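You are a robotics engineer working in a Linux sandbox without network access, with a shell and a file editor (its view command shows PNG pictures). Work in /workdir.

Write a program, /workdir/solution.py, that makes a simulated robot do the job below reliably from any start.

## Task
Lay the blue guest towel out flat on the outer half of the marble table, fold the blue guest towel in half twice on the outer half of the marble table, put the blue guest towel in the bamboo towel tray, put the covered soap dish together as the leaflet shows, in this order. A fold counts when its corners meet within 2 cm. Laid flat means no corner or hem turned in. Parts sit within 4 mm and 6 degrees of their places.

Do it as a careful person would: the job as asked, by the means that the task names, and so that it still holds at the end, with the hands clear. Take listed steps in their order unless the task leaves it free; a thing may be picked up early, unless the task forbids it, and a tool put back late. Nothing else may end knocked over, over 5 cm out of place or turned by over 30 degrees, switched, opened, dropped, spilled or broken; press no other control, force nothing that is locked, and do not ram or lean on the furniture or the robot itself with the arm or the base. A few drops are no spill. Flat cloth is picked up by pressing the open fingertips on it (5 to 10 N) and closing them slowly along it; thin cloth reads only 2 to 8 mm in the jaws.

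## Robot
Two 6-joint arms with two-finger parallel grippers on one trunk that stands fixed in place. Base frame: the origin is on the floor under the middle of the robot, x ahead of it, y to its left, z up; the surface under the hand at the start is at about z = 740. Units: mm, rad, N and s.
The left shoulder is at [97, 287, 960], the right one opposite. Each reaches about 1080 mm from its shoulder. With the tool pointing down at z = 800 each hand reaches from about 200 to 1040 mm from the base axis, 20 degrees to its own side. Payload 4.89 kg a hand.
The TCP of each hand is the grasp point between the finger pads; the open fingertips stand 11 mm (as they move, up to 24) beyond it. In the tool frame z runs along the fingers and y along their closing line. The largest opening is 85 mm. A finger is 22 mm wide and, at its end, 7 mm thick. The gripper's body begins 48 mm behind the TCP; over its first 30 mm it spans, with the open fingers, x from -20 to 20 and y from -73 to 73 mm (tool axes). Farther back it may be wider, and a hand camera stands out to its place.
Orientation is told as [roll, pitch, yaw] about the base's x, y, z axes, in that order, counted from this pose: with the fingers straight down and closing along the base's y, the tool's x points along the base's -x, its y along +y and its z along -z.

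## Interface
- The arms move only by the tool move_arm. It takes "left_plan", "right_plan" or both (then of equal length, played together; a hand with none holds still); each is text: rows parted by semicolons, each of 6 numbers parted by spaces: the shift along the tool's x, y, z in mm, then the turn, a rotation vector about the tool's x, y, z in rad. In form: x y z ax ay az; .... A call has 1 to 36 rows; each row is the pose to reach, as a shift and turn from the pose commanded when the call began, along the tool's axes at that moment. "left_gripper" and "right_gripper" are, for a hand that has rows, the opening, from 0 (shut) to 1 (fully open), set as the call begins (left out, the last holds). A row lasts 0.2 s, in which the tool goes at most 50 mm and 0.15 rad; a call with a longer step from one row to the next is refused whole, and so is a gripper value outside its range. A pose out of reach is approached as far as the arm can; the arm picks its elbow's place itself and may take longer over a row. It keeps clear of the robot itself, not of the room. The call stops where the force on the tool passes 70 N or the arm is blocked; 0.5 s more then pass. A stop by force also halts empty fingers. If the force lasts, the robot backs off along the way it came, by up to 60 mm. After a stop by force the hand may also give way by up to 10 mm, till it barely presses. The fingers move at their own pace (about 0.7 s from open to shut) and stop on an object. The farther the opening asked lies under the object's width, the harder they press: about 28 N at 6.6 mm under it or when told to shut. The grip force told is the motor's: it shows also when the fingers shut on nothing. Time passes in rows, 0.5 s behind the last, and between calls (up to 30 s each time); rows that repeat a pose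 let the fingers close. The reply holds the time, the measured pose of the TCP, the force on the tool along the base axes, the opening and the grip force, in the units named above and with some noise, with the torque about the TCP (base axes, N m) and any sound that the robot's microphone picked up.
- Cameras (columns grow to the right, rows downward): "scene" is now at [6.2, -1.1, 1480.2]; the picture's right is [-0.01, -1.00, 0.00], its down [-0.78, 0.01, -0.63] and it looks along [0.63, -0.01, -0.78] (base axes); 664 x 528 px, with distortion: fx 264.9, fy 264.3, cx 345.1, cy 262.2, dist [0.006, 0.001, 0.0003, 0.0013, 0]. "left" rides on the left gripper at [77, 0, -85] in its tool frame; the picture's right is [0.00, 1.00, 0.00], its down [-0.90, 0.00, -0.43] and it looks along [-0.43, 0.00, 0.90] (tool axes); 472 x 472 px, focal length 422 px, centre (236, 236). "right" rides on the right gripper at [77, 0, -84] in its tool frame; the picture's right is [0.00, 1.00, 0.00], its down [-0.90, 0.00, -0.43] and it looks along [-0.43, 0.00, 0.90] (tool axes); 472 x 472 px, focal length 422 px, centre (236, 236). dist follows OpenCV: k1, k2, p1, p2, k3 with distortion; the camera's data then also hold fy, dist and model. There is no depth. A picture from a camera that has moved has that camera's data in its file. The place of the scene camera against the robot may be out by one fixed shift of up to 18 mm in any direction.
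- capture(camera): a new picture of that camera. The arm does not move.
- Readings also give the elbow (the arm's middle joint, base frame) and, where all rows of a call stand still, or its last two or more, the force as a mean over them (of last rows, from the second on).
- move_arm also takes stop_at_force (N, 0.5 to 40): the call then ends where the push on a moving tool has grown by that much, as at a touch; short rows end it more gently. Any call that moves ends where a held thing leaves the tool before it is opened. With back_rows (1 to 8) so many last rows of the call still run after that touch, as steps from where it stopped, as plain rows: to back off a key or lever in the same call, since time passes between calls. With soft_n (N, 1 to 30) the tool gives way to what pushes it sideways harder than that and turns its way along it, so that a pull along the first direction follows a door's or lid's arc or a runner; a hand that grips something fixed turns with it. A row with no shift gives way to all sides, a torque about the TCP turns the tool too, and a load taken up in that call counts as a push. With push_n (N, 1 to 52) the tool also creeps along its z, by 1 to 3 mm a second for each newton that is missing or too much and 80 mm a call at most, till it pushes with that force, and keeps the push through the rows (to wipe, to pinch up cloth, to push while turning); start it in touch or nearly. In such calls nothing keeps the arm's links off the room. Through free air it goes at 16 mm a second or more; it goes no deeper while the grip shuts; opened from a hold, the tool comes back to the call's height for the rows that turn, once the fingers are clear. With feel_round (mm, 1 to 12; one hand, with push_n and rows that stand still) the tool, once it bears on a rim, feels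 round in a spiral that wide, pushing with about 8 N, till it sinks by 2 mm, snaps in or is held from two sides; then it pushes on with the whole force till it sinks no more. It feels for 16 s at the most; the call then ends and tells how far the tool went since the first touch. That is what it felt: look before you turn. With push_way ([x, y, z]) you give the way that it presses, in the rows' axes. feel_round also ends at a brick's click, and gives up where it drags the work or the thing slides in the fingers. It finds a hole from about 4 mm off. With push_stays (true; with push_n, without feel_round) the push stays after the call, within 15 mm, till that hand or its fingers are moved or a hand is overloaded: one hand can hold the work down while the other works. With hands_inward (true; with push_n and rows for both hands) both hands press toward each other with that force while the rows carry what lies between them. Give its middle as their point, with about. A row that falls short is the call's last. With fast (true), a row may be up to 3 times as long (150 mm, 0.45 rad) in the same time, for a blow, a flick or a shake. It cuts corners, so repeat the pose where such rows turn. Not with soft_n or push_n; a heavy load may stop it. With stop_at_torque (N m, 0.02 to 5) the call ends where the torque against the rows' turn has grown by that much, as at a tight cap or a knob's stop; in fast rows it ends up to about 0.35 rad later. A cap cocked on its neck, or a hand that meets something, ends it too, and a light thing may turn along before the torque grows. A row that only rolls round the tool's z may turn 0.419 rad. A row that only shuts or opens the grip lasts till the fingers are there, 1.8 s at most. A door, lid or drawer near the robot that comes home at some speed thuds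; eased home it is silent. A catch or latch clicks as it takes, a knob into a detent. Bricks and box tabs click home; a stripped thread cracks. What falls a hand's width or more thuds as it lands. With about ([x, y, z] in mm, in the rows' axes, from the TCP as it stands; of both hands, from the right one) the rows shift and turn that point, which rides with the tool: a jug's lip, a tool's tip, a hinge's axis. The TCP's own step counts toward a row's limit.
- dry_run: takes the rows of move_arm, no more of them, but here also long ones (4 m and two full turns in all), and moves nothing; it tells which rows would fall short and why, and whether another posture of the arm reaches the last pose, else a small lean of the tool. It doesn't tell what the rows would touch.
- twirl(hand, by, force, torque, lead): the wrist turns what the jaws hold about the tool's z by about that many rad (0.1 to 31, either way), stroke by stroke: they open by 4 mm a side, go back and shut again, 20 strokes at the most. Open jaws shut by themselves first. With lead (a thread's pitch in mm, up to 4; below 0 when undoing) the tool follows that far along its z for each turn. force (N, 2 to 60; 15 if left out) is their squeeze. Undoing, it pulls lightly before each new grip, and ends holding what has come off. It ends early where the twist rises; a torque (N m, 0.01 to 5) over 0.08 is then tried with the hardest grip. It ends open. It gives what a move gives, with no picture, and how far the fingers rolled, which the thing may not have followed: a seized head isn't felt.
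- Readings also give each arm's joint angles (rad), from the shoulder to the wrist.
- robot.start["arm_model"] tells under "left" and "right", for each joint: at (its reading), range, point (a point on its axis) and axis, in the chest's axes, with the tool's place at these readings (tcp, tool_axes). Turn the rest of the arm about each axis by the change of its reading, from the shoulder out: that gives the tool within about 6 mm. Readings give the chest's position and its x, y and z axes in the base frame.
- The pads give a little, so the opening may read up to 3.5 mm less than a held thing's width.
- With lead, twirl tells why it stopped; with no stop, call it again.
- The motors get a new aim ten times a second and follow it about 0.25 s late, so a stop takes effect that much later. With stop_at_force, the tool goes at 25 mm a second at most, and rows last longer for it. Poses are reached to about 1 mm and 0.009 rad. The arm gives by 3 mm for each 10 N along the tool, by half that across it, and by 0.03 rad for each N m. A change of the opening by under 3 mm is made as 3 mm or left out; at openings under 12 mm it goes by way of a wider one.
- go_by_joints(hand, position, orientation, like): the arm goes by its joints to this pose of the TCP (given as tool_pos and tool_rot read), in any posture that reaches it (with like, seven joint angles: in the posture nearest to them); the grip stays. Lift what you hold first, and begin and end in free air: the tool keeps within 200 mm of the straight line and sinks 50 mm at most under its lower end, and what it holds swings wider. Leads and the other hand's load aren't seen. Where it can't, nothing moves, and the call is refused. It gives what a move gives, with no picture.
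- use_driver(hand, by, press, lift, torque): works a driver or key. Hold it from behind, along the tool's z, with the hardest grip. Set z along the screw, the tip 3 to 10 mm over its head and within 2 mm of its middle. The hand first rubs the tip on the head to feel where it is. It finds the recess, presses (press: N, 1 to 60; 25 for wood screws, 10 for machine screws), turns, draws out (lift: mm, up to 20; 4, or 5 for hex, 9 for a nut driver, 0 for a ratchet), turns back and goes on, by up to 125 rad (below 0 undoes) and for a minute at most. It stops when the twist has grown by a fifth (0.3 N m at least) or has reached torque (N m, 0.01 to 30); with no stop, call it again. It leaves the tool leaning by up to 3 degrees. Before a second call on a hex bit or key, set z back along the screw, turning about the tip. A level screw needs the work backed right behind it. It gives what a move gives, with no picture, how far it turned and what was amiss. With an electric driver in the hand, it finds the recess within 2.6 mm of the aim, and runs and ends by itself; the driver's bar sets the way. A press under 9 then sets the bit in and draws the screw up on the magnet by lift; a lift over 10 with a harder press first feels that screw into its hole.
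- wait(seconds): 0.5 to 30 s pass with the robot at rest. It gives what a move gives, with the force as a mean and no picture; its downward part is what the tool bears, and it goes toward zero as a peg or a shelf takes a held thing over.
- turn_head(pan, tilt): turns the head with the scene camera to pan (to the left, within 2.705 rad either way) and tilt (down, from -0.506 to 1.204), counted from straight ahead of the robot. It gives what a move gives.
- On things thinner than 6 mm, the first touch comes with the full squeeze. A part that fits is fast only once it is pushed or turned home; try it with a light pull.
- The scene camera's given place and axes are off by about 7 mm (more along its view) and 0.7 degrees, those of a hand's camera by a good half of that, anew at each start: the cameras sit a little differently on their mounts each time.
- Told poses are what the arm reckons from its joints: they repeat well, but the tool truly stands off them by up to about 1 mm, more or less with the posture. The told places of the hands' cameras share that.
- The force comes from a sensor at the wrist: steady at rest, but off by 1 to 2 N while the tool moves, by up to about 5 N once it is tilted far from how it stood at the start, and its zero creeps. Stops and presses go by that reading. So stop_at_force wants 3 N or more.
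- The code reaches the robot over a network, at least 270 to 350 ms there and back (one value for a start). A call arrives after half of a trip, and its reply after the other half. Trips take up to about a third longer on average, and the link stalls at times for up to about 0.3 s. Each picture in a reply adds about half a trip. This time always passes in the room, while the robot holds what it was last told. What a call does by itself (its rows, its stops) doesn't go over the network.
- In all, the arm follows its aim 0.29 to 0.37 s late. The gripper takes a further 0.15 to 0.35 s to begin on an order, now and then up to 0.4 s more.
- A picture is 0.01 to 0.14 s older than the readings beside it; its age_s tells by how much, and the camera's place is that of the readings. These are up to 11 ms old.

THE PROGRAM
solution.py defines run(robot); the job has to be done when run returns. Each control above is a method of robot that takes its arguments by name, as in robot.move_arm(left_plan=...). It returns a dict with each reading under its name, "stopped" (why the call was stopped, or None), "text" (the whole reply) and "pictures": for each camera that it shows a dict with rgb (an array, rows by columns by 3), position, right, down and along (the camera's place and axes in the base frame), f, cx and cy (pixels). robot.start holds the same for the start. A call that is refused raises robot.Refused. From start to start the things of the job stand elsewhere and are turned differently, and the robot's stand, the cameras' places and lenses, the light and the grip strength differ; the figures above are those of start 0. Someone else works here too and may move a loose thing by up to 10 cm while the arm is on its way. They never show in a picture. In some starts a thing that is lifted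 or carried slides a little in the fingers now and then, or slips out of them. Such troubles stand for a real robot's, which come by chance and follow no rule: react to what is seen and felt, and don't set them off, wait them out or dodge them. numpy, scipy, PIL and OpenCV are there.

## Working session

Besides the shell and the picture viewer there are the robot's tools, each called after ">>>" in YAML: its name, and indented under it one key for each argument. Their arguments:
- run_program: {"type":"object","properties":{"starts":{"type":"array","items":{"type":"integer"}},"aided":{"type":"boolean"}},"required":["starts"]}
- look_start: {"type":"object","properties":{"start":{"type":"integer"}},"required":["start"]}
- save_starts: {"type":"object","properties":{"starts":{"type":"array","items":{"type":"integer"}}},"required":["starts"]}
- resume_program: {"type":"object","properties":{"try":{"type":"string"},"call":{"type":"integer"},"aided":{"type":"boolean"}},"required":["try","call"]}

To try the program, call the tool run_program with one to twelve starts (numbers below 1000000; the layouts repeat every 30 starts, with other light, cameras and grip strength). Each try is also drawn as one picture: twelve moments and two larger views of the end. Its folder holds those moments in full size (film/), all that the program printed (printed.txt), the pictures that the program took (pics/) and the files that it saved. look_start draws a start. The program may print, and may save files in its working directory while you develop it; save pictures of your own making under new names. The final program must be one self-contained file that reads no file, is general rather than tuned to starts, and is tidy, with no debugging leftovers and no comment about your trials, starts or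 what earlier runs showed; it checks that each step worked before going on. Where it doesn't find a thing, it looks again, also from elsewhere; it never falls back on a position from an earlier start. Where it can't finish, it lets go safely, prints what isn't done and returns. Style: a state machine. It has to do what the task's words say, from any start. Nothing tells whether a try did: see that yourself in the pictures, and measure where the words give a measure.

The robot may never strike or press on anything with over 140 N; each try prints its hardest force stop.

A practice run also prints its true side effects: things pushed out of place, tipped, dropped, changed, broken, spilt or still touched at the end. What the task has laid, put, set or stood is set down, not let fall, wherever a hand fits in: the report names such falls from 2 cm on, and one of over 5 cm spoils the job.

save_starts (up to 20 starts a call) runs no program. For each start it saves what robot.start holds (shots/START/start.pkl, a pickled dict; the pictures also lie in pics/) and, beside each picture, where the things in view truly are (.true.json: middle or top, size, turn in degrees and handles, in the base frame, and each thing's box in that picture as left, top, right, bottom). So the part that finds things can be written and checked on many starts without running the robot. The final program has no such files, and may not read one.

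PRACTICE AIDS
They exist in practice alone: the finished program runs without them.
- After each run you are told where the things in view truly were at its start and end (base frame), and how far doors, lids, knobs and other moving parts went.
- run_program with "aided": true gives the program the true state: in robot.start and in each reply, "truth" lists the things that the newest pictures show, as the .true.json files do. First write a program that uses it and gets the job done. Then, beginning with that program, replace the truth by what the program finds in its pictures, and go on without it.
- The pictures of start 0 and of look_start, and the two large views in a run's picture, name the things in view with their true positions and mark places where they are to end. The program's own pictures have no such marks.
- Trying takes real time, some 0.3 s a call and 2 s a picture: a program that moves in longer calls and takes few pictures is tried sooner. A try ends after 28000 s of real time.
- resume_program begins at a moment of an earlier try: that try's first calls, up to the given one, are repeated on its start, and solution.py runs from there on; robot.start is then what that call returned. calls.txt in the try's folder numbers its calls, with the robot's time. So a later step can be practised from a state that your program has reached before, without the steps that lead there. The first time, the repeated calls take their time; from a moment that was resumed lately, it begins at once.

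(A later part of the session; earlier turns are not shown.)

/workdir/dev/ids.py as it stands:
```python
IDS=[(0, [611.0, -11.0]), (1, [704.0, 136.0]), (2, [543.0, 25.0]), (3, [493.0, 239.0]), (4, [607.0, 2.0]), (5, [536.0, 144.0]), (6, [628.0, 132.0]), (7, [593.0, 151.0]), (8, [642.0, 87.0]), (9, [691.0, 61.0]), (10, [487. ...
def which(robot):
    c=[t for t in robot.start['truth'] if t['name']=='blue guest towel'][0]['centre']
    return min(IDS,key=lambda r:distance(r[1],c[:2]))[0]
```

```bash
cd /workdir; wc -l src/*.py; cat dev/build.sh; cat src/f_job.py
```

```text
  125 src/a_geometry.py
  296 src/b_pictures.py
  105 src/c_things.py
  230 src/d_towel.py
  232 src/e_arms.py
  923 src/f_job.py
 1911 total
#!/bin/sh
cd /workdir
if [ "$1" = final ]; then cat src/?_*.py | python3 -c "
import sys,re
s=sys.stdin.read(); s=re.sub(r' *self\.note\(.*\n','',s); s=s.replace('    def note(self, *words):\n        pass\n\n',''); assert 'note(' not in s; sys.stdout.write(s)" > solution.py; else cat src/?_*.py dev/hook.py dev/ids.py "$@" > solution.py; fi
python3 -m py_compile solution.py && wc -l solution.py


# ---------------------------------------------------------------- the job

STEPS = ('lay the towel out flat', 'fold the towel in half', 'fold the towel in half again',
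         'put the towel in the tray', 'put the soap dish together')

OUTLOOKS = ((400, 120), (520, 120), (340, -30), (460, 270))
CORNERS_MEET = 20.0
ROOM = 578.0                # free length of table that laying the towel out takes
EDGE_MARGIN = 22.0          # between the table's front edge and the towel
LIGHT_PINCHES = ((34.0, 4.0), (26.0, 3.0), (40.0, 6.0))     # openings and forces for taking one layer only

# A fold's flap is pinched bite from its hem and inset from its side, and laid down at height. Each hand ends off
# its mark by (short, outward), so that the inner layers, which go round the tighter bend, end level with the outer.
Fold = namedtuple('Fold', 'length opening least bite inset held height swing off')
FIRST_FOLD = Fold(length=TOWEL_WIDTH, opening=44.0, least=1.2, bite=36.0, inset=18.0, held=(16.0, 50.0),
                  height=16.0, swing=0.0, off={'left': (5.5, -9.0), 'right': (0.0, 14.0)})
SECOND_FOLD = Fold(length=TOWEL_LENGTH, opening=60.0, least=5.6, bite=50.0, inset=55.0, held=(51.0, 51.0),
                   height=29.0, swing=0.4, off={'left': (1.0, -1.0), 'right': (1.0, -1.0)})
Flap = namedtuple('Flap', 'corner target outward')

OVERHANG = 27.0             # of the folded towel's corners over the table's edge, for a finger to get under them
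CLAMP_YAW = 0.06            # keeps the gripper's body off that edge
CLAMP_BITE = 32.0
CLAMP_LEANS = (0.85, 0.75)

Part = namedtuple('Part', 'name shape seat closing width depth hover')
PARTS = (
    Part('drain grid', GRID, level((0, 0, 8)), 1, 56.0, 10.0, 26.0),
    Part('first soap', SOAP, level((23.5, 0, 30), np.pi / 2), 0, 46.0, 16.0, 25.0),
    Part('second soap', SOAP, level((-23.5, 0, 30), np.pi / 2), 0, 46.0, 16.0, 25.0),
    Part('cover', COVER, level((0, 0, 7.5)), 0, 22.0, 16.0, 62.0),
)
IN_FINGERS = {              # how far a held part may have slid and turned, along and about its own axes
    GRID: (5, 0.3, 3, 0.02, 0.08, 0.01),
    SOAP: (0.3, 5, 3, 0.02, 0.02, 0.01),
    COVER: (1, 5, 3, 0.08, 0.02, 0.06),
}


def grasp_on(part, pose, back=np.zeros(3)):
    """The left tool's pose for holding a part that lies in this pose, or for standing back from that."""
    axes = pose.axes @ downward(0.0 if part.closing else np.pi / 2)
    return reaching('left', to_base(pose, UP * (part.shape.size[2] - part.depth)) + back, axes, part.width)


def turned_for(part, pose, yaw):
    """Of the part's two equal poses, half a turn apart, the one held with the tool's yaw nearer to yaw."""
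    if -grasp_on(part, pose).axes[:, 0] @ turn(yaw * UP)[:, 0] >= 0:
        return pose
    return compose(pose, level(np.zeros(3), np.pi))


def sits(shape, pose, seat, tolerance):
    offset = shape.middle(pose) - shape.middle(seat)
    yaw = wrap(heading(pose.axes[:, 0]) - heading(seat.axes[:, 0]), np.pi)
    return distance(offset[:2], 0) < tolerance and abs(offset[2]) < 4 and abs(yaw) < 0.07 and tilt_of(pose) < 0.1


def clamping(tips, angle):
    """Poses that bring the lower finger along the table's edge under overhanging cloth, and close on it there."""
    axes = downward(-CLAMP_YAW, 0, angle)
    forward = unit(at(axes[:, 2], 0))
    stations = ((-55, 70, OPEN), (-55, -19, OPEN), (0, -30, OPEN), (0, -10, 48), (0, 5, 14))
    return [Pose(tips + along * forward + height * UP - axes @ (0, -opening / 2, fingertip(opening)), axes)
            for along, height, opening in stations]


def rank_pairs(cloth, tips, by_span):
    """Pairs of tips, ordered by how likely they are two free corners on one edge, or by their span."""
    pairs = []
    for index, one in enumerate(tips):
        for other in tips[:index]:
            left, right = sorted((one, other), key=lambda tip: -tip.place @ (0.6, 1, 0))
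            span = at(left.place - right.place, 0)
            length, aside = distance(span, 0), (left.place - cloth.middle) @ np.cross(unit(span), UP)
            cost = left.clutter + right.clutter + 0.0003 * (left.place[0] + right.place[0])
            cost += 0.2 * (abs(aside) < 35) + 0.2 * (aside < 0 and length > TOWEL_WIDTH + 25)
            cost += 0.4 * (length > TOWEL_LENGTH + 25) - 0.3 * cloth.hem_between(left.place, right.place)
            if length > 170:
                pairs.append((cost - by_span * length / 100, {'left': left, 'right': right}))
    return [pair for _, pair in sorted(pairs, key=lambda entry: entry[0])]


class Hold:
    """How the hands hold two corners of the towel, from picking them up to laying them down."""

    def __init__(self, tips, middle):
        self.tips = tips
        self.span = at(tips['left'].place - tips['right'].place, 0)
        self.side = np.sign(np.cross(self.span, tips['left'].place - middle)[2]) or 1.0
        self.long_edge = distance(self.span, 0) > TOWEL_WIDTH + 25
        self.finger = {hand: -np.sign(self.inward(hand)[1]) for hand in HANDS}
        self.grasps = {hand: reaching(hand, at(tip.place + 16 * tip.inward, TABLE_Z + 9),
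                                      self.facing(hand, tip.inward), 52) for hand, tip in tips.items()}

    def way(self):
        """The direction in which the towel is laid down."""
        return -self.side * AHEAD if self.long_edge else self.side * LEFT

    def across(self):
        return LEFT if self.long_edge else AHEAD

    def inward(self, hand):
        return unit(-self.way() - SIDE[hand] * self.across())

    def facing(self, hand, inward):
        return downward(heading(self.finger[hand] * inward) + np.pi / 2)

    def axes(self):
        return {hand: self.facing(hand, self.inward(hand)) for hand in HANDS}

    def hanging(self, centre, direction, half):
        return {hand: reaching(hand, centre + SIDE[hand] * half * direction, axes)
                for hand, axes in self.axes().items()}


class Job:
    """The state machine. Each state is a method that returns the next one."""

    def __init__(self, robot):
        self.arms = Arms(robot)
        self.done = 0
        self.tries = {}
        self.front = self.middle_y = self.limit = None
        self.tray = self.tray_home = self.board = self.dish = self.held = None
        self.view = self.cloth = self.hold = self.ends = self.places = None
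        self.tried, self.layings, self.in_line = [], 0, False
        self.loose, self.origins = {}, {}
        self.seated = 0
        self.resume = self.survey

    def run(self):
        state = self.survey
        try:
            while state:
                try:
                    state = state()
                except Interrupted as stop:
                    print('Interrupted:', stop)
                    state = self.recover
        except Trouble as trouble:
            print('Giving up:', trouble)
            self.leave()
        for step in STEPS[self.done:]:
            print('Not done:', step)

    def attempt(self, what, limit):
        """Count one more attempt at something. Returns how many went before it."""
        before = self.tries.get(what, 0)
        if before >= limit:
            raise Trouble('could not ' + what)
        self.tries[what] = before + 1
        return before

    # ------------------------------------------------------------ finding things

    def overlook(self, places):
        """Pictures of the whole depth of the table's outer half, for each hand from above its y."""
        return self.arms.look_from({hand: Pose(np.array([self.front + 85, y, 1250]), downward())
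                                    for hand, y in places.items()})

    def search(self, name, hand, y, find):
        for shift in (0, 110, -60, 220):
            found = find(self.overlook({hand: y + SIDE[hand] * shift}))
            if found:
                return found
        raise Trouble('cannot find the ' + name)

    def search_tray(self, y):
        self.tray = self.search('tray', 'right', y, lambda views: find_tray(views, self.front))

    def survey(self):
        x, y = OUTLOOKS[self.attempt('find the table and the towel', len(OUTLOOKS))]
        views = self.arms.look_from({hand: Pose(np.array([x, y + 210 * SIDE[hand], 1250.0]), downward())
                                     for hand in HANDS})
        self.front = find_front_edge(views)
        if self.front is None:
            return self.survey
        self.cloth = find_cloth(views, (self.front + 200, y), TABLE_Z + 20, (380, 900), 2.0)
        return self.find_surroundings if self.cloth else self.survey

    def find_surroundings(self):
        y = self.cloth.middle[1]
        views = self.overlook({'left': y + 320, 'right': y - 300})
        self.tray = find_tray(views[1:], self.front)
        if not self.tray:
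            self.search_tray(y - 300)
        self.tray_home = self.tray
        self.board = find_board(views[:1], self.front)
        if not self.board:
            self.board = self.search('soap board', 'left', y + 320, lambda more: find_board(more, self.front))
            views = self.overlook({'left': self.board.place[1]})
        things = [(BOARD, self.board)] + [(shape, pose) for shape in (SOAP, GRID)
                                          for pose in spot(shape, views[0], self.front, self.board)
                                          if pose.place[0] < self.front + 380]
        self.limit = min(to_base(pose, shape.vertices)[:, 1].min() for shape, pose in things)
        self.middle_y = self.limit - 45 - TOWEL_LENGTH / 2
        return self.make_room

    # ------------------------------------------------------------ the tray

    def sight_tray(self):
        self.arms.rise(['right'], 900)
        view, = self.arms.look_from({'right': viewpoint('right', self.tray.place - 40 * LEFT, 400, downward())})
        tray, share = TRAY.fit([view], self.tray, STANDING, (10, 5, 2))
        if share > 0.55:
            self.tray = tray
        else:
            self.search_tray(self.tray.place[1])

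    def slide_tray(self, goal):
        """Take the tray by its right wall and slide it to the goal. Returns whether it was found to be there."""
        arms = self.arms
        self.sight_tray()
        if distance(self.tray.place, goal.place) < 12:
            return True
        wall = Pose(np.array([3 - TRAY.size[0] / 2, 0, 38]), downward(-np.pi / 2))
        grasp = compose(self.tray, wall)
        arms.move(Leg({'right': shifted(grasp, 60 * UP)}), Leg({'right': grasp}, 25), grip={'right': 30})
        arms.stay(['right'], opening=0)
        if 3 < arms.opening('right') < 12:
            arms.move(Leg({'right': compose(goal, wall)}, 25))
            self.tray = goal
        arms.release(['right'], 30)
        return False

    def make_room(self):
        """Slide the tray aside for the time that the towel needs the table."""
        self.resume = self.make_room
        self.attempt('slide the tray aside', 5)
        excess = to_base(self.tray_home, TRAY.vertices)[:, 1].max() - (self.limit - ROOM)
        goal = shifted(self.tray_home, -max(excess, 0) * LEFT)
        return self.inspect_towel if self.slide_tray(goal) else self.make_room

    def return_tray(self):
        self.resume = self.return_tray
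        self.attempt('slide the tray back', 5)
        return self.find_dish if self.slide_tray(self.tray_home) else self.return_tray

    # ------------------------------------------------------------ laying the towel out

    def look_at_towel(self, middle):
        poses = {}
        for hand, side in SIDE.items():
            target = np.array([middle[0], side * max(side * middle[1] + 55, -220), TABLE_Z])
            poses[hand] = viewpoint(hand, target, 540, downward(0, 0.12, -0.2 * side))
        self.arms.rise(HANDS, 880)
        farther = max(HANDS, key=lambda hand: -SIDE[hand] * (self.arms.aim[hand].place[1] - middle[1]))
        if abs(self.arms.aim['left'].place[1] - self.arms.aim['right'].place[1]) < 220:
            self.arms.move(Leg({farther: poses[farther]}), grip={farther: OPEN})
        return self.arms.look_from(poses)

    def find_towel(self):
        """Look for the towel on the table and in the tray. Returns the closest pair of pictures."""
        for shift in (0, -330, 120):
            middle = np.array([self.front + 175, self.middle_y + shift, TABLE_Z])
            views = self.look_at_towel(middle)
            self.cloth = find_cloth(views, middle, TABLE_Z + LAYER)
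            if self.cloth:
                break
        else:
            raise Trouble('cannot find the towel')
        if not self.cloth.whole:
            views += self.look_at_towel(self.cloth.middle)
            self.cloth = find_cloth(views, self.cloth.middle, TABLE_Z + LAYER) or self.cloth
        return views[-2:]

    def over_tray(self, points, margin=0.0):
        return (abs(to_own(self.tray, points)[..., :2]) < TRAY.size[:2] / 2 + margin).all(-1)

    def room_to_pinch(self, points):
        """Which points lie over the bare table, clear of its edge, the tray and the soap things."""
        return (points[..., 0] > self.front + 8) & (points[..., 1] < self.limit - 35) & ~self.over_tray(points, 40)

    def distrust(self, tip):
        """The tip, rated worse if it was held last or has been tried in vain."""
        count = sum(distance(tip.place[:2], place[:2]) < 70 for place in self.tried)
        return tip._replace(clutter=tip.clutter + 0.15 * count)

    def inspect_towel(self):
        self.resume, self.done = self.inspect_towel, 0
        self.attempt('lay the towel out flat', 64)
        views = self.find_towel()
        cloth = self.cloth
        on_table = cloth.outline[:, 0].min() > self.front - 4 and cloth.outline[:, 1].max() < self.limit + 3
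        if cloth.lies_flat() and on_table and cloth.lengthwise()[1] > 0.9:
            self.done, self.layings, self.in_line = 1, 0, False
            return self.fold_lengthwise
        if self.layings > 4 or cloth.lies_folded() and not self.in_line:
            return self.shake_out
        tips = [self.distrust(tip) for tip in find_tips(views, cloth.middle)
                if self.room_to_pinch(tip.place + 16 * tip.inward)]
        for pair in rank_pairs(cloth, tips, self.in_line)[:4]:
            self.hold = Hold(pair, cloth.middle)
            above = {hand: shifted(pose, 140 * UP) for hand, pose in self.hold.grasps.items()}
            if self.arms.can_do(Leg(above), Leg(self.hold.grasps)):
                return self.take_corners
< truncated lines 314-655 >
...ray([self.front - 20, self.open_corner()[1] + CLAMP_BITE, TABLE_Z])
        paths = (clamping(tips, angle) for angle in CLAMP_LEANS)
        path = next((path for path in paths
                     if arms.can_do(*[Leg({'right': shifted(pose, -3 * (UP + AHEAD))}, 1000) for pose in path])), None)
        if not path:
            raise Trouble('cannot reach under the towel')
        self.note('lean', float(np.degrees(tilt_of(Pose(0, -path[0].axes)))))
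        above, beside, under, half_shut, shut = ({'right': pose} for pose in path)
        arms.move(Leg(above), grip={'right': OPEN})
        arms.move(Leg(beside, 30), Leg(under, 15))
        arms.move(Leg(half_shut, 6), grip={'right': 48}, hold=1)
        arms.move(Leg(shut, 4), grip={'right': 0}, hold=2)
        if arms.opening('right') < 3:
            arms.move(Leg(under, 10), Leg(beside, 15), Leg(above, 30), grip={'right': OPEN})
            return self.find_stack
        along = self.tray.axes[:, 0] * np.sign(self.tray.axes[1, 0])
        across = np.cross(along, UP)
        end = self.tray.place - (106 - CLAMP_BITE) * along - 50 * across
        laying = downward(heading(across) - CLAMP_YAW)
        legs = dragging({'right': end}, {'right': laying}, turn(-0.4 * UP) @ -along, 235, 35, TRAY_FLOOR, 20, 20)
        leaned = [lean(laying, -laying[:, 1], angle) for angle in (0, 0, 0, 0, 0.2, 0.5, 0.7, 0.7)]
        legs = [Leg({'right': reaching('right', to_base(leg.poses['right'], fingertip(0) * UP), axes)}, leg.step)
                for leg, axes in zip(legs, leaned)]
        arms.move(Leg({'right': shifted(arms.aim['right'], 60 * UP + 10 * AHEAD)}, 18),
                  Leg({'right': reaching('right', tips + (80, 70, 285), laying)}, 30), legs[0], hold=3)
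        arms.move(*legs[1:])
        arms.release(['right'], 40)
        self.look_at_stack(self.tray.place, TRAY_FLOOR)
        return self.check_stack

    # ------------------------------------------------------------ the soap dish

    def spot_parts(self, what):
        """Note roughly where the parts lie. Each further search for the same thing looks from elsewhere."""
        shift = (0, 0, 60, -60)[self.attempt(what, 9) % 4]
        self.arms.rise(['left'], 880)
        view, = self.overlook({'left': self.board.place[1] + shift})
        self.loose = {shape: spot(shape, view, self.front, self.board) for shape in (DISH, GRID, SOAP, COVER)}
        for part in PARTS[1:] if self.dish else ():
            for index, pose in enumerate(self.loose[part.shape]):
                if distance(pose.place[:2], self.dish.place[:2]) < 65:
                    on_dish = view.locate(view.project(pose.place), self.seat_of(part).place[2])
                    self.loose[part.shape][index] = Pose(on_dish, pose.axes)

    def find_dish(self):
        self.resume = self.find_dish
        self.park('right')
        self.spot_parts('find the soap dish')
        covers = [cover.place for cover in self.loose[COVER][:1]]
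        self.loose[DISH].sort(key=lambda pose: any(distance(pose.place, cover) < 60 for cover in covers))
        for guess in self.loose[DISH]:
            poses = [viewpoint('left', guess.place + 15 * AHEAD, 230, downward(0, 0.15, roll)) for roll in (0.25, 0)]
            views = [self.arms.look_from({'left': pose})[0] for pose in poses]
            starts = [level(at(guess.place + step * AHEAD, BOARD_TOP), heading(guess.axes[:, 0]))
                      for step in (0, -7, 7)]
            dish, share = best_fit(DISH.fit(views, start, (10, 10, 1, 0.005, 0.005, 0.1)) for start in starts)
            if share > 0.6:
                self.dish = dish
                if PARTS[self.seated].shape is GRID:
                    return self.fetch_part
                self.seated -= 1
                return self.check_part
        return self.find_dish

    def look_for_part(self):
        self.spot_parts('find the ' + PARTS[self.seated].name)
        return self.fetch_part

    def seat_of(self, part):
        return compose(self.dish, part.seat)

    def examine(self, part, guess):
        """The part's pose from close pictures, the last from straight over it; None if it is not there."""
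        views, pose = [], turned_for(part, guess, 0)

        def look(back):
            upright = level(pose.place, heading(pose.axes[:, 0]))
            views.extend(self.arms.look_from({'left': grasp_on(part, upright, back)}))
            self.hide_seated(views[-1], part.shape)

        for back in ((0, 50, 95), (0, 0, 85)):
            look(back)
            found, share = part.shape.fit(views, pose, LYING, (9, 6, 4, 2, 1.5))
            pose = found if share > 0.45 else pose
        if part.shape is SOAP and share < 0.68:
            look((30, -55, 90))
            pose, share = best_fit([SOAP.fit(views, pose, LYING), fit_any_way_up(SOAP, views, SOAP.middle(pose))])
        if part.shape is SOAP and tilt_of(pose) < 0.13:
            pose = righted(pose, SOAP.size[2] / 2)
        if part.shape is COVER:
            pose = righted(pose, COVER.size[2] - 5)
        return pose if share > 0.45 else None

    def take(self, pose, tool, width, margin):
        """Close the fingers on a part of this width. Returns whether they hold it."""
        arms = self.arms
        self.held = compose(inverse(tool), pose)
        arms.move(Leg({'left': shifted(tool, -35 * tool.axes[:, 2])}, 30), grip={'left': width + margin})
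        arms.feel(Leg({'left': tool}, 5), 6)
        if distance(arms.aim['left'].place, tool.place) < 5:
            arms.stay(['left'], opening=width - 10)
            if -4 < arms.opening('left') - width < 5.5:
                return True
        arms.release(['left'], width + margin)
        return False

    def fetch_part(self):
        self.resume = self.look_for_part
        part = PARTS[self.seated]
        taken = [self.seat_of(other).place for other in PARTS[:self.seated] if other.shape is part.shape]
        guesses = [pose for pose in self.loose[part.shape] if all(distance(pose.place, seat) > 22 for seat in taken)]
        guesses.sort(key=lambda pose: distance(pose.place, self.seat_of(part).place) > 45)
        pose = self.examine(part, guesses[0]) if guesses else None
        if not pose:
            return self.look_for_part
        margin = (12, 12, 7, 16)[self.attempt('seat the ' + part.name, 9) % 4]
        self.loose[part.shape] = guesses[1:]
        if part.name not in self.origins or distance(pose.place[:2], self.dish.place[:2]) > 60:
            self.origins[part.name] = pose
        if part.shape is SOAP and tilt_of(pose) > 0.45:
            self.lay_soap_flat(pose)
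            return self.look_for_part
        return self.place_part if self.take(pose, grasp_on(part, pose), part.width, margin) else self.look_for_part

    def lay_soap_flat(self, pose):
        """Take a soap that stands on edge or leans, and tip it onto its face on the bare table."""
        axis = np.argmin(abs(pose.axes[2, :2]))
        closing, normal, width = pose.axes[:, axis], pose.axes[:, 2], SOAP.size[axis]
        down = unit(closing * closing[2] - UP)
        closing = closing * np.sign(np.cross(closing, down) @ normal)
        tips = SOAP.middle(pose) + 4 * down
        tool = Pose(tips - fingertip(width) * down, np.c_[np.cross(closing, down), closing, down])
        self.arms.move(Leg({'left': shifted(tool, 100 * UP)}))
        if self.take(pose, tool, width, 12):
            tips, upright = np.array([self.front + 130, self.board.place[1] - 220, TABLE_Z + 13]), downward(-np.pi / 2)
            tipped = reaching('left', tips, lean(upright, -LEFT, min(np.arccos(-normal @ down), 0.95)), width)
            self.carry(SOAP, Pose(tipped.place + 40 * UP, upright))
            self.arms.move(Leg({'left': shifted(tipped, 22 * UP)}))
            self.set_down(tipped)
            self.arms.release(['left'], width + 12)

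    def carry(self, shape, goal):
        """Bring the held part to the tool's goal, no higher than it takes to clear what lies on the way."""
        start = self.arms.aim['left']
        obstacles = [(DISH, self.dish)] + [(part.shape, self.seat_of(part)) for part in PARTS[:self.seated]]
        obstacles += [(other, pose) for other in (GRID, SOAP, COVER) for pose in self.loose[other]]
        path = []
        for share in np.linspace(0, 1, 2 + int(distance(start.place[:2], goal.place[:2]) / 20)):
            tool = between('left', start, goal, share)
            body = to_base(compose(tool, self.held), shape.block)
            floor = max([BOARD_TOP + 12] + [to_base(pose, other.block)[:, 2].max() + 17 for other, pose in obstacles
                                            if overlap(body, to_base(pose, other.block), 28)])
            path.append(shifted(tool, UP * (floor - body[:, 2].min())))
        self.arms.move(*[Leg({'left': pose}, 22) for pose in path + [goal]], hold=1)

    def set_down(self, goal):
        """Lower the held part till it bears. Returns how far above the goal the tool stopped."""
        self.arms.feel(Leg({'left': shifted(goal, -2.0 * UP)}, 2.2), 4)
        return self.arms.tool('left').place[2] - goal.place[2]

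    def put_back(self, part):
        """Return the held part to where it last lay off the dish."""
        yaw = heading(-self.arms.aim['left'].axes[:, 0])
        goal = compose(turned_for(part, self.origins[part.name], yaw), inverse(self.held))
        self.carry(part.shape, shifted(goal, 18 * UP))
        self.set_down(goal)
        self.arms.release(['left'], part.width + 12)

    def place_part(self):
        """Look at the part in the fingers and at the dish under it, then set it down on its seat."""
        arms, part = self.arms, PARTS[self.seated]
        seat = turned_for(part, self.seat_of(part), heading(-arms.aim['left'].axes[:, 0]))
        off_twin = at(seat.place - self.dish.place, 0)
        self.carry(part.shape, shifted(compose(seat, inverse(self.held)), part.hover * UP + off_twin))
        view = arms.look('left')
        starts = [shifted(compose(view.tool, self.held), -slid * UP) for slid in (0, 8)]
        pose, share = best_fit(part.shape.fit([view], start, IN_FINGERS[part.shape]) for start in starts)
        if share > 0.35:
            self.held = compose(inverse(view.tool), pose)
        view.hide(pose, part.shape.vertices * 1.03)
        self.hide_seated(view)
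        dish, share = DISH.fit([view], self.dish, (2, 2, 0.1, 0.001, 0.001, 0.01), (4, 2, 1.5))
        if share < 0.55 or distance(dish.place, self.dish.place) > 3:
            self.put_back(part)
            return self.find_dish
        goal = compose(seat, inverse(self.held))
        low = 9 if part.shape is SOAP else 19
        arms.move(Leg({'left': shifted(goal, part.hover * UP)}, 12), Leg({'left': shifted(goal, low * UP)}, 12))
        gap = self.set_down(goal)
        if gap > 6 and part.shape is not SOAP:
            arms.stay(['left'], 2, push_n=8, feel_round=5)
            gap = arms.tool('left').place[2] - goal.place[2]
        if gap > 8:
            self.put_back(part)
            return self.find_dish
        arms.release(['left'], part.width + 10, 30)
        return self.check_part

    def hide_seated(self, view, shape=None):
        """Leave the seated parts out of a picture, or those of one shape."""
        for part in PARTS[:self.seated]:
            if shape in (None, part.shape):
                view.hide(self.seat_of(part), part.shape.vertices * 1.04)

    def check_part(self):
        """Look whether the part just set down sits in its place, and its twin still does."""
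        shape, yaw = PARTS[self.seated].shape, heading(-self.arms.aim['left'].axes[:, 0])
        pose = viewpoint('left', DISH.middle(self.dish), 270 if shape is COVER else 215, downward(yaw))
        view, = self.arms.look_from({'left': pose})
        tilt = 0.002 if shape is COVER else 0.04
        found = {index: shape.fit([view], self.seat_of(part), (10, 10, 2, tilt, tilt, 0.2))
                 for index, part in enumerate(PARTS[:self.seated + 1]) if part.shape is shape}
        for pose, _ in found.values():
            view.hide(pose, shape.vertices * 1.03)
        self.hide_seated(view)
        dish, share = DISH.fit([view], self.dish, (3, 3, 0.1, 0.001, 0.001, 0.03), (4, 2, 1.5))
        if share < 0.35 and shape is not COVER:
            self.seated += 1
            return self.find_dish
        if share > 0.5 and distance(dish.place, self.dish.place) > 2.5:
            self.dish = dish
        for self.seated, (pose, share) in found.items():
            part = PARTS[self.seated]
            if share < 0.45:
                return self.look_for_part
            tolerance = min(1.9 + 0.3 * self.tries['seat the ' + part.name], 3.2) if shape is SOAP else 3.5
            if not sits(shape, pose, self.seat_of(part), tolerance):
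                self.loose[shape].insert(0, pose)
                return self.fetch_part
        self.seated += 1
        if self.seated < len(PARTS):
            return self.fetch_part
        self.done = len(STEPS)
        return self.finish

    # ------------------------------------------------------------ ending and mishaps

    def parking(self, hand):
        return Pose(np.array([self.front + 70, self.middle_y + 480 * SIDE[hand], 1060]), downward(-0.6 * SIDE[hand]))

    def park(self, hand):
        self.arms.rise([hand], 900)
        self.arms.move(Leg({hand: self.parking(hand)}))

    def let_go(self):
        """Lower whatever the hands hold till it bears, open them and lift them clear."""
        arms = self.arms
        holding = [hand for hand in HANDS if arms.holds(hand)]
        if holding:
            low = {hand: shifted(arms.aim[hand], UP * min(TABLE_Z + 20 - arms.fingertips(hand)[2], 0))
                   for hand in holding}
            if max(arms.opening(hand) for hand in holding) < 15:
                arms.play({hand: path[:36] for hand, path in arms.rows([Leg(low, 30)]).items()})
            else:
                arms.feel(Leg(low, 5), 4)
            arms.release(holding, min(max(arms.opening(hand) for hand in holding) + 25, OPEN))
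        arms.rise(HANDS, 900)

    def recover(self):
        """After a stop, lay down whatever is held and go on from a fresh look."""
        stuck = self.attempt('move freely', 18) % 3 == 2
        on_towel = self.resume in (self.inspect_towel, self.find_stack)
        if on_towel and not stuck and any(self.arms.holds(hand) for hand in HANDS):
            return self.lay_in_line
        self.let_go()
        return self.resume

    def finish(self):
        self.arms.rise(HANDS, 950)

    def leave(self):
        """Let go of everything and bring the tray back to its place."""
        try:
            self.let_go()
            if self.tray_home and distance(self.tray.place, self.tray_home.place) > 12:
                self.slide_tray(self.tray_home)
            self.finish()
        except (Interrupted, Trouble) as stop:
            print('Could not tidy up:', stop)


def run(robot):
    Job(robot).run()
```

```bash
cd /workdir; sed -n 312,660p src/f_job.py
```

```text
        self.tried += [tip.place for tip in tips.values()]
        return self.lay_out if self.arms.pinch(grasps, 52) else self.inspect_towel

    def half_span(self):
        return distance(self.arms.fingertips('left'), self.arms.fingertips('right')) / 2

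    def pull_taut(self, direction, widest):
        """Move the hands apart, by no more than to this half span. Returns whether the cloth came taut."""
        more = widest - self.half_span()
        apart = {hand: shifted(self.arms.aim[hand], SIDE[hand] * more * direction) for hand in HANDS}
        return more > 0 and self.arms.feel(Leg(apart, 5), 3)

    def lay_out(self):
        """Lift the two corners, stretch the edge between them, and lay the towel down with a drag.

        The stretch tells which edge it is. A diagonal is laid down too, as that brings out the other corners.
        """
        arms, hold = self.arms, self.hold
        centre, direction = np.array([self.front + 115, self.middle_y + 30, TABLE_Z + 410]), unit(hold.span)

        def swing(half):
            angle = wrap(heading(hold.across()) - heading(direction))
            return [Leg(hold.hanging(centre, turn(part * UP) @ direction, half))
                    for part in np.linspace(0, angle, 2 + int(abs(angle) // 1.2))[1:]]

        half = min(self.half_span(), 190 if hold.long_edge else 112)
        arms.move(Leg({hand: shifted(arms.aim[hand], 80 * UP) for hand in HANDS}, 30),
                  Leg(hold.hanging(centre, direction, half), 40))
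        hold.long_edge = not self.pull_taut(direction, 152)
        if hold.long_edge:
            arms.move(*swing(self.half_span()))
            self.pull_taut(LEFT, 235)
        self.note('half', self.half_span(), [arms.opening(hand) for hand in HANDS])
        half, way = self.half_span() - 2, hold.way()
        if not (108 < half < 142 or half > 186):
            arms.release([max(HANDS, key=lambda hand: hold.tips[hand].clutter)], 45)
        if not all(arms.holds(hand) for hand in HANDS):
            return self.lay_in_line
        diagonal = half > 215
        if hold.long_edge:
            half = half if diagonal else min(half, 205)
            x, length, run = (265, 275, 50) if way[0] > 0 else (35, 275, 25)
            end = np.array([self.front + EDGE_MARGIN + x, self.middle_y - 15 * diagonal, 0])
        else:
            y, length, run = 78 if way[1] > 0 else 508, 425, 60
            end = np.array([self.front + EDGE_MARGIN + TOWEL_WIDTH / 2 + 5, self.limit - y, 0])
        ends = {hand: end + SIDE[hand] * half * hold.across() for hand in HANDS}
        legs = dragging(ends, hold.axes(), way, length, run, TABLE_Z, 9, 36)
        arms.move(*(legs[1:] if hold.long_edge else swing(half)[:-1] + legs))
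        self.tried, self.in_line = [] if diagonal else list(ends.values()), False
        arms.release(HANDS, 45)
        return self.inspect_towel

    def shake_out(self):
        """Pinch no more than the top layer near a tip, so that the folds fall open when the towel is lifted."""
        self.attempt('bring out the corners of the towel', 22)
        arms, cloth = self.arms, self.cloth
        points = cloth.chart.points[cloth.depth > min(26, 0.7 * cloth.depth.max())]
        points = points[self.room_to_pinch(points - 25 * AHEAD) | self.over_tray(points, -50)]
        if not len(points):
            raise Trouble('cannot get hold of the towel')
        tip = min(map(self.distrust, cloth.tips()), key=lambda tip: tip.clutter + tip.place @ (0.002, 0.001, 0),
                  default=Tip(cloth.middle, LEFT, 0))
        point = points[np.linalg.norm(points - tip.place, axis=1).argmin()]
        self.tried.append(tip.place)
        hand, idle = HANDS if point[1] > 0 else HANDS[::-1]
        self.park(idle)
        above = reaching(hand, at(point, TABLE_Z + 60), downward(), LIGHT_PINCHES[0][0])
        arms.move(Leg({hand: shifted(above, 100 * UP)}), Leg({hand: above}), grip={hand: LIGHT_PINCHES[0][0]})
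        for opening, force in LIGHT_PINCHES:
            arms.stay([hand], opening=opening)
            arms.feel(Leg({hand: reaching(hand, at(point, TABLE_Z), downward(), opening)}, 5), 3)
            arms.stay([hand], 2, opening=0, push_n=force)
            self.note('pinched', point, opening, force, arms.opening(hand))
            if arms.holds(hand) and arms.opening(hand) < 6:
                return self.lay_in_line
            arms.release([hand], opening, 25)
        return self.inspect_towel

    def lay_in_line(self):
        """Let the towel hang from one hand and lay it down at full length. Its trailing tip is then a corner."""
        arms = self.arms
        hand, idle = HANDS if arms.holds('left') else HANDS[::-1]
        if not arms.holds(hand):
            return self.inspect_towel
        if arms.holds(idle):
            arms.release([idle], 45)
        arms.move(Leg({hand: reaching(hand, at(arms.fingertips(hand), TABLE_Z + 500), arms.aim[hand].axes)}, 40))
        self.park(idle)
        line = np.array([150, 450 * SIDE[hand], 0])
        start = np.array([self.front + 115, self.middle_y - 15 - 240 * SIDE[hand], 0])
        stations = ((0, 540, 45), (0.06, 505, 15), (0.16, 470, 15), (0.97, 35, 36), (1, 18, 12))
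        arms.move(*[Leg({hand: reaching(hand, at(start + share * line, TABLE_Z + height), downward())}, step)
                    for share, height, step in stations])
        self.tried, self.layings, self.in_line = [start + line] * 2, 0, True
        arms.release([hand], 45)
        return self.inspect_towel

    # ------------------------------------------------------------ folding

    def look_at_ends(self, places, along, away, z):
        """Each hand looks closely at its end of the towel. Returns what each sees of it."""
        views = self.arms.look_from({hand: viewpoint(hand, at(places[hand], z) - 40 * SIDE[hand] * along, away,
                                                     downward(heading(-SIDE[hand] * along))) for hand in HANDS})
        return {hand: find_cloth([view], places[hand], z, (420, 320), 1.0) for hand, view in zip(HANDS, views)}

    def sight_target(self, hand, flap, way, z):
        """From the hand that holds a flap: the corner that it is to meet, and how far the fold is from that."""
        cloth = find_cloth([self.arms.look(hand)], flap.target - 100 * way, z, (480, 480), 1.0)
        corner, flaw = cloth.corner(way, flap.outward, flap.target) if cloth else (None, np.inf)
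        if flaw > 25 or distance(corner[:2], flap.target[:2]) > 35:
            return None, None
        border = cloth.outline[abs((corner - cloth.outline) @ flap.outward - 10) < 25]
        return corner, ((corner - border) @ way).max()

    def fold_over(self, fold, way, flaps, z):
        """Take the towel by the corners of one hem and lay them on the corners across the fold.

        How much cloth the fingers have taken in shows on the way, from where the fold forms.
        """
        arms = self.arms
        axes = {hand: closing_along(way, heading(-flap.outward)) for hand, flap in flaps.items()}
        grips = {hand: at(flap.corner + (fold.bite - fold.opening / 2) * way - fold.inset * flap.outward, z + 2)
                 for hand, flap in flaps.items()}
        poses = {hand: reaching(hand, grips[hand], axes[hand], fold.opening) for hand in flaps}
        arms.move(Leg({hand: shifted(pose, 120 * UP) for hand, pose in poses.items()}),
                  grip={hand: fold.opening for hand in flaps})
        if not arms.pinch(poses, fold.opening, fold.least):
            return False
        held = {hand: np.mean(fold.held) for hand in flaps}
        flaps = {hand: flap._replace(target=grips[hand] + (fold.length - held[hand]) * way + flap.outward * (
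            (flap.target - grips[hand]) @ flap.outward)) for hand, flap in flaps.items()}

        def stations(*rows):
            legs = []
            for ahead, height, tilt, swing, step in rows:
                poses = {}
                for hand, flap in flaps.items():
                    free, (short, aside) = fold.length / 2 - held[hand], fold.off[hand]
                    end = flap.target - (held[hand] + short) * way + (aside - fold.inset) * flap.outward
                    place = at(grips[hand] + (end - grips[hand]) * ahead / 2, TABLE_Z + max(height * free, fold.height))
                    swung = turn(swing * fold.swing * np.cross(way, flap.outward)) @ axes[hand]
                    poses[hand] = reaching(hand, place, lean(swung, -way, tilt))
                legs.append(Leg(poses, step))
            return legs

        arms.move(*stations((0.1, 0.25, 0, 0.3, 12), (0.45, 0.6, 0, 1, 24), (0.95, 0.9, 0.1, 1, 24),
                            (1.35, 0.83, 0.22, 0.8, 20)), hold=1)
        for hand, flap in flaps.items():
            corner, reach = self.sight_target(hand, flap, way, z)
            if reach:
                tips = arms.fingertips(hand)
                hanging = np.hypot((tips - corner) @ way + reach, tips[2] - TABLE_Z)
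                held[hand] = float(np.clip(fold.length - reach - hanging, *fold.held))
                flaps[hand] = flap._replace(target=corner)
            self.note(hand, 'S0', corner, reach, reach and fold.length - reach - hanging, held[hand])
        arms.move(*stations((1.48, 0.78, 0.2, 0.7, 18), (1.72, 0.56, 0.15, 0.6, 18)), hold=1)
        for hand, flap in flaps.items():
            corner, reach = self.sight_target(hand, flap, way, z)
            if reach:
                flaps[hand] = flap._replace(target=corner)
            self.note(hand, 'S1', corner, reach)
        arms.move(*stations((1.9, 0.32, 0, 0.4, 14), (2.0, 0, 0, 0, 8)))
        self.note('end', [arms.fingertips(hand) for hand in flaps])
        arms.stay(flaps, opening=50)
        arms.move(*[Leg({hand: shifted(arms.aim[hand], ahead * way + up * UP) for hand in flaps}, 15)
                    for ahead, up in ((6, 12), (50, 22), (55, 50))])
        return True

    def note(self, *words):
        pass

    def fold_lengthwise(self):
        """Fold the far hem onto the near one."""
        along, z = self.cloth.lengthwise(), TABLE_Z + LAYER
        way = np.cross(UP, along)
        places = {hand: self.cloth.box.place + SIDE[hand] * along * self.cloth.length / 2 for hand in HANDS}
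        flaps = {}
        for hand, cloth in self.look_at_ends(places, along, 390, z).items():
            outward = SIDE[hand] * along
            found = [cloth.corner(side, outward, places[hand] + side * TOWEL_WIDTH / 2)
                     for side in (-way, way) if cloth]
            if not found or max(flaw for _, flaw in found) > 20:
                return self.inspect_towel
            flaps[hand] = Flap(found[0][0], found[1][0], outward)
        self.note('corners', [flap[:2] for flap in flaps.values()])
        if not self.fold_over(FIRST_FOLD, way, flaps, z):
            return self.inspect_towel
        self.places = {hand: flap.target - 95 * way for hand, flap in flaps.items()}
        return self.check_strip

    def check_strip(self):
        """Halves that miss each other make the strip wider than half the towel.

        Where one end flares more than the other, the second fold is to go by the crease rather than by the corner.
        """
        along, z = unit(self.places['left'] - self.places['right']), TABLE_Z + 1.5 * LAYER
        outward = np.cross(UP, along)
        self.ends, flare = {}, 0.0
        for hand, cloth in self.look_at_ends(self.places, along, 290, z).items():
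            end = cloth and cloth.end(SIDE[hand] * along)
            if not end:
                return self.inspect_towel
            corner, flaw = cloth.corner(outward, SIDE[hand] * along, end.middle + outward * end.width / 2)
            self.note(hand, 'strip', corner, flaw, end.width)
            if flaw > 30 or not 135 < end.width < 150 or cloth.shows_inner_hem():
                return self.inspect_towel
            self.ends[hand] = corner
            flare += SIDE[hand] * ((corner - end.middle) @ outward + end.width / 2)
        self.ends['left'] = self.ends['left'] - 0.75 * flare * outward
        self.note('striplength', distance(*self.ends.values()), float(flare))
        if distance(*self.ends.values()) > TOWEL_LENGTH + 18:
            return self.inspect_towel
        self.done = 2
        return self.fold_across if self.ends['left'][1] < self.limit - 22 else self.draw_strip_aside

    def draw_strip_aside(self):
        """Make room for a finger between the strip's left end and the soap things."""
        self.attempt('draw the towel clear of the soap things', 6)
        along = unit(self.ends['left'] - self.ends['right'])
        shift = (self.limit - 40 - self.ends['left'][1]) * along
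        spot = at(self.ends['right'] + 90 * along + TOWEL_WIDTH / 4 * np.cross(along, UP), TABLE_Z + 2.5 * LAYER)
        self.slide_towel(spot, spot, spot + shift)
        self.places = {hand: place + shift for hand, place in self.places.items()}
        return self.check_strip

    def fold_across(self):
        """Fold the strip's left end onto its right one."""
        self.attempt('fold the towel in half again', 8)
        way = unit(self.ends['right'] - self.ends['left'])
        flap = Flap(self.ends['left'], self.ends['right'], np.cross(way, UP))
        hand, idle = HANDS if self.ends['left'][1] + self.ends['right'][1] > 0 else HANDS[::-1]
        self.park(idle)
        if not self.fold_over(SECOND_FOLD, way, {hand: flap}, TABLE_Z + 1.5 * LAYER):
            return self.check_strip
        if hand == 'left':
            self.park(hand)
        self.look_at_stack(flap.target - 112 * way - 75 * flap.outward, TABLE_Z)
        return self.check_stack

    def look_at_stack(self, middle, floor, pitch=0.2):
        for away in (340, 480):
            self.view, = self.arms.look_from({'right': viewpoint('right', at(middle, floor), away, downward(0, pitch))})
            self.cloth = find_cloth([self.view], middle, floor + 2 * LAYER, (500, 560), 1.0)
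            if self.cloth and self.cloth.whole:
                break
            middle = self.cloth.middle if self.cloth else middle

    def find_stack(self):
        self.find_towel()
        self.park('left')
        self.look_at_stack(self.cloth.middle, TRAY_FLOOR if self.over_tray(self.cloth.middle) else TABLE_Z)
        return self.check_stack

    def look_at_corner(self, corner):
        """Close pictures of the folded towel's open corner: from before its long side, above, and beside it."""
        views = []
        for yaw, pitch in ((-0.2, -0.6), (0.6, 0.2), (1.35, -0.6)):
            for rise in (0, 0.15, 0.3, 0.5):
                axes = corner.axes @ downward(yaw, pitch + rise)
                poses = {'right': viewpoint('right', to_base(corner, (6, 8, 12)), 190, axes)}
                if self.arms.can_do(Leg(poses)):
                    views += self.arms.look_from(poses)
                    break
        if not views:
            raise Interrupted('cannot get near the corners of the towel')
        return views

    def stack_is_neat(self):
        """Whether the folded towel has half its length and width, and its four corners are seen to meet."""
        cloth = self.cloth
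        if not (cloth and cloth.whole and -15 < cloth.length - TOWEL_LENGTH / 2 < 17
                and -10 < cloth.width - TOWEL_WIDTH / 2 < 17) or cloth.shows_inner_hem():
            return False
        corner = level(at(self.open_corner(), cloth.middle[2] - 2 * LAYER), heading(cloth.lengthwise()) - np.pi / 2)
        spread = Layers(self.look_at_corner(corner), corner).spread()
        self.note('spread', spread, corner)
        return spread < CORNERS_MEET - 0.8 + 0.4 * self.tries['fold the towel in half again']

    def check_stack(self):
        if not self.stack_is_neat():
            return self.inspect_towel
        self.resume, self.done = self.find_stack, 3
        if self.over_tray(self.cloth.outline, 5).all():
            self.done = 4
            return self.return_tray
        if self.over_tray(self.cloth.outline).any():
            return self.inspect_towel
        self.sight_tray()
        return self.slide_to_edge

    def open_corner(self):
        """The corner of the folded towel where its own four corners lie."""
        along = self.cloth.lengthwise()
        outward = np.cross(UP, along)
        guess = self.cloth.box.place + outward * self.cloth.width / 2 - along * self.cloth.length / 2
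        corner, flaw = self.cloth.corner(outward, -along, guess)
        return corner if flaw < 30 else guess

    def slide_towel(self, spot, pivot, goal, yaw=0.0):
        """Press on a spot of the folded towel and slide it so that the pivot comes to the goal, turning it by yaw."""
        arms, start = self.arms, reaching('right', spot, downward(), OPEN)
        arms.move(Leg({'right': shifted(start, 50 * UP)}), Leg({'right': start}, 25), grip={'right': OPEN})
        arms.press(['right'], 8)
        end = compose(level(at(goal, 0), yaw), shifted(arms.aim['right'], -at(pivot, 0)))
        stop = arms.play(arms.rows([Leg({'right': end}, 12)]), push_n=8)
        if stop:
            raise Interrupted(stop)
        arms.play({'right': [shifted(arms.aim['right'], 25 * UP)]})     # may stop where the splayed fingers spring back
        arms.rise(['right'], 840)

    def slide_to_edge(self):
        """Bring the folded towel's corners out over the table's edge, where the right hand has room."""
        self.attempt('slide the towel to the edge', 10)
        corner = self.open_corner()
        goal = np.array([self.front - OVERHANG, min(self.limit - 255, 60), 0])
        spot = at(self.cloth.middle + 15 * unit(at(goal - corner, 0)), TABLE_Z + 4 * LAYER)
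        self.slide_towel(spot, corner, goal, np.pi / 2 - heading(self.cloth.lengthwise()))
        self.look_at_stack(goal + (75, 80, 0), TABLE_Z, 0.3)
        if not self.cloth:
            return self.inspect_towel
        self.front = sight_front_edge(self.view, self.front, goal[1] - 100, goal[1] - 25)
        self.note('edge', self.front, self.open_corner())
        return self.stow if abs(self.front - self.open_corner()[0] - OVERHANG) < 6 else self.slide_to_edge

    def stow(self):
        """Clamp the four corners from above and below and lay the towel into the tray with a drag."""
        self.attempt('put the towel in the tray', 4)
        arms = self.arms
        tips = np.array([self.front - 20, self.open_corner()[1] + CLAMP_BITE, TABLE_Z])
        paths = (clamping(tips, angle) for angle in CLAMP_LEANS)
        path = next((path for path in paths
                     if arms.can_do(*[Leg({'right': shifted(pose, -3 * (UP + AHEAD))}, 1000) for pose in path])), None)
        if not path:
            raise Trouble('cannot reach under the towel')
        self.note('lean', float(np.degrees(tilt_of(Pose(0, -path[0].axes)))))
        above, beside, under, half_shut, shut = ({'right': pose} for pose in path)
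        arms.move(Leg(above), grip={'right': OPEN})
        arms.move(Leg(beside, 30), Leg(under, 15))
        arms.move(Leg(half_shut, 6), grip={'right': 48}, hold=1)
        arms.move(Leg(shut, 4), grip={'right': 0}, hold=2)
        if arms.opening('right') < 3:
            arms.move(Leg(under, 10), Leg(beside, 15), Leg(above, 30), grip={'right': OPEN})
            return self.find_stack
        along = self.tray.axes[:, 0] * np.sign(self.tray.axes[1, 0])
        across = np.cross(along, UP)
        end = self.tray.place - (106 - CLAMP_BITE) * along - 50 * across
        laying = downward(heading(across) - CLAMP_YAW)
        legs = dragging({'right': end}, {'right': laying}, turn(-0.4 * UP) @ -along, 235, 35, TRAY_FLOOR, 20, 20)
```

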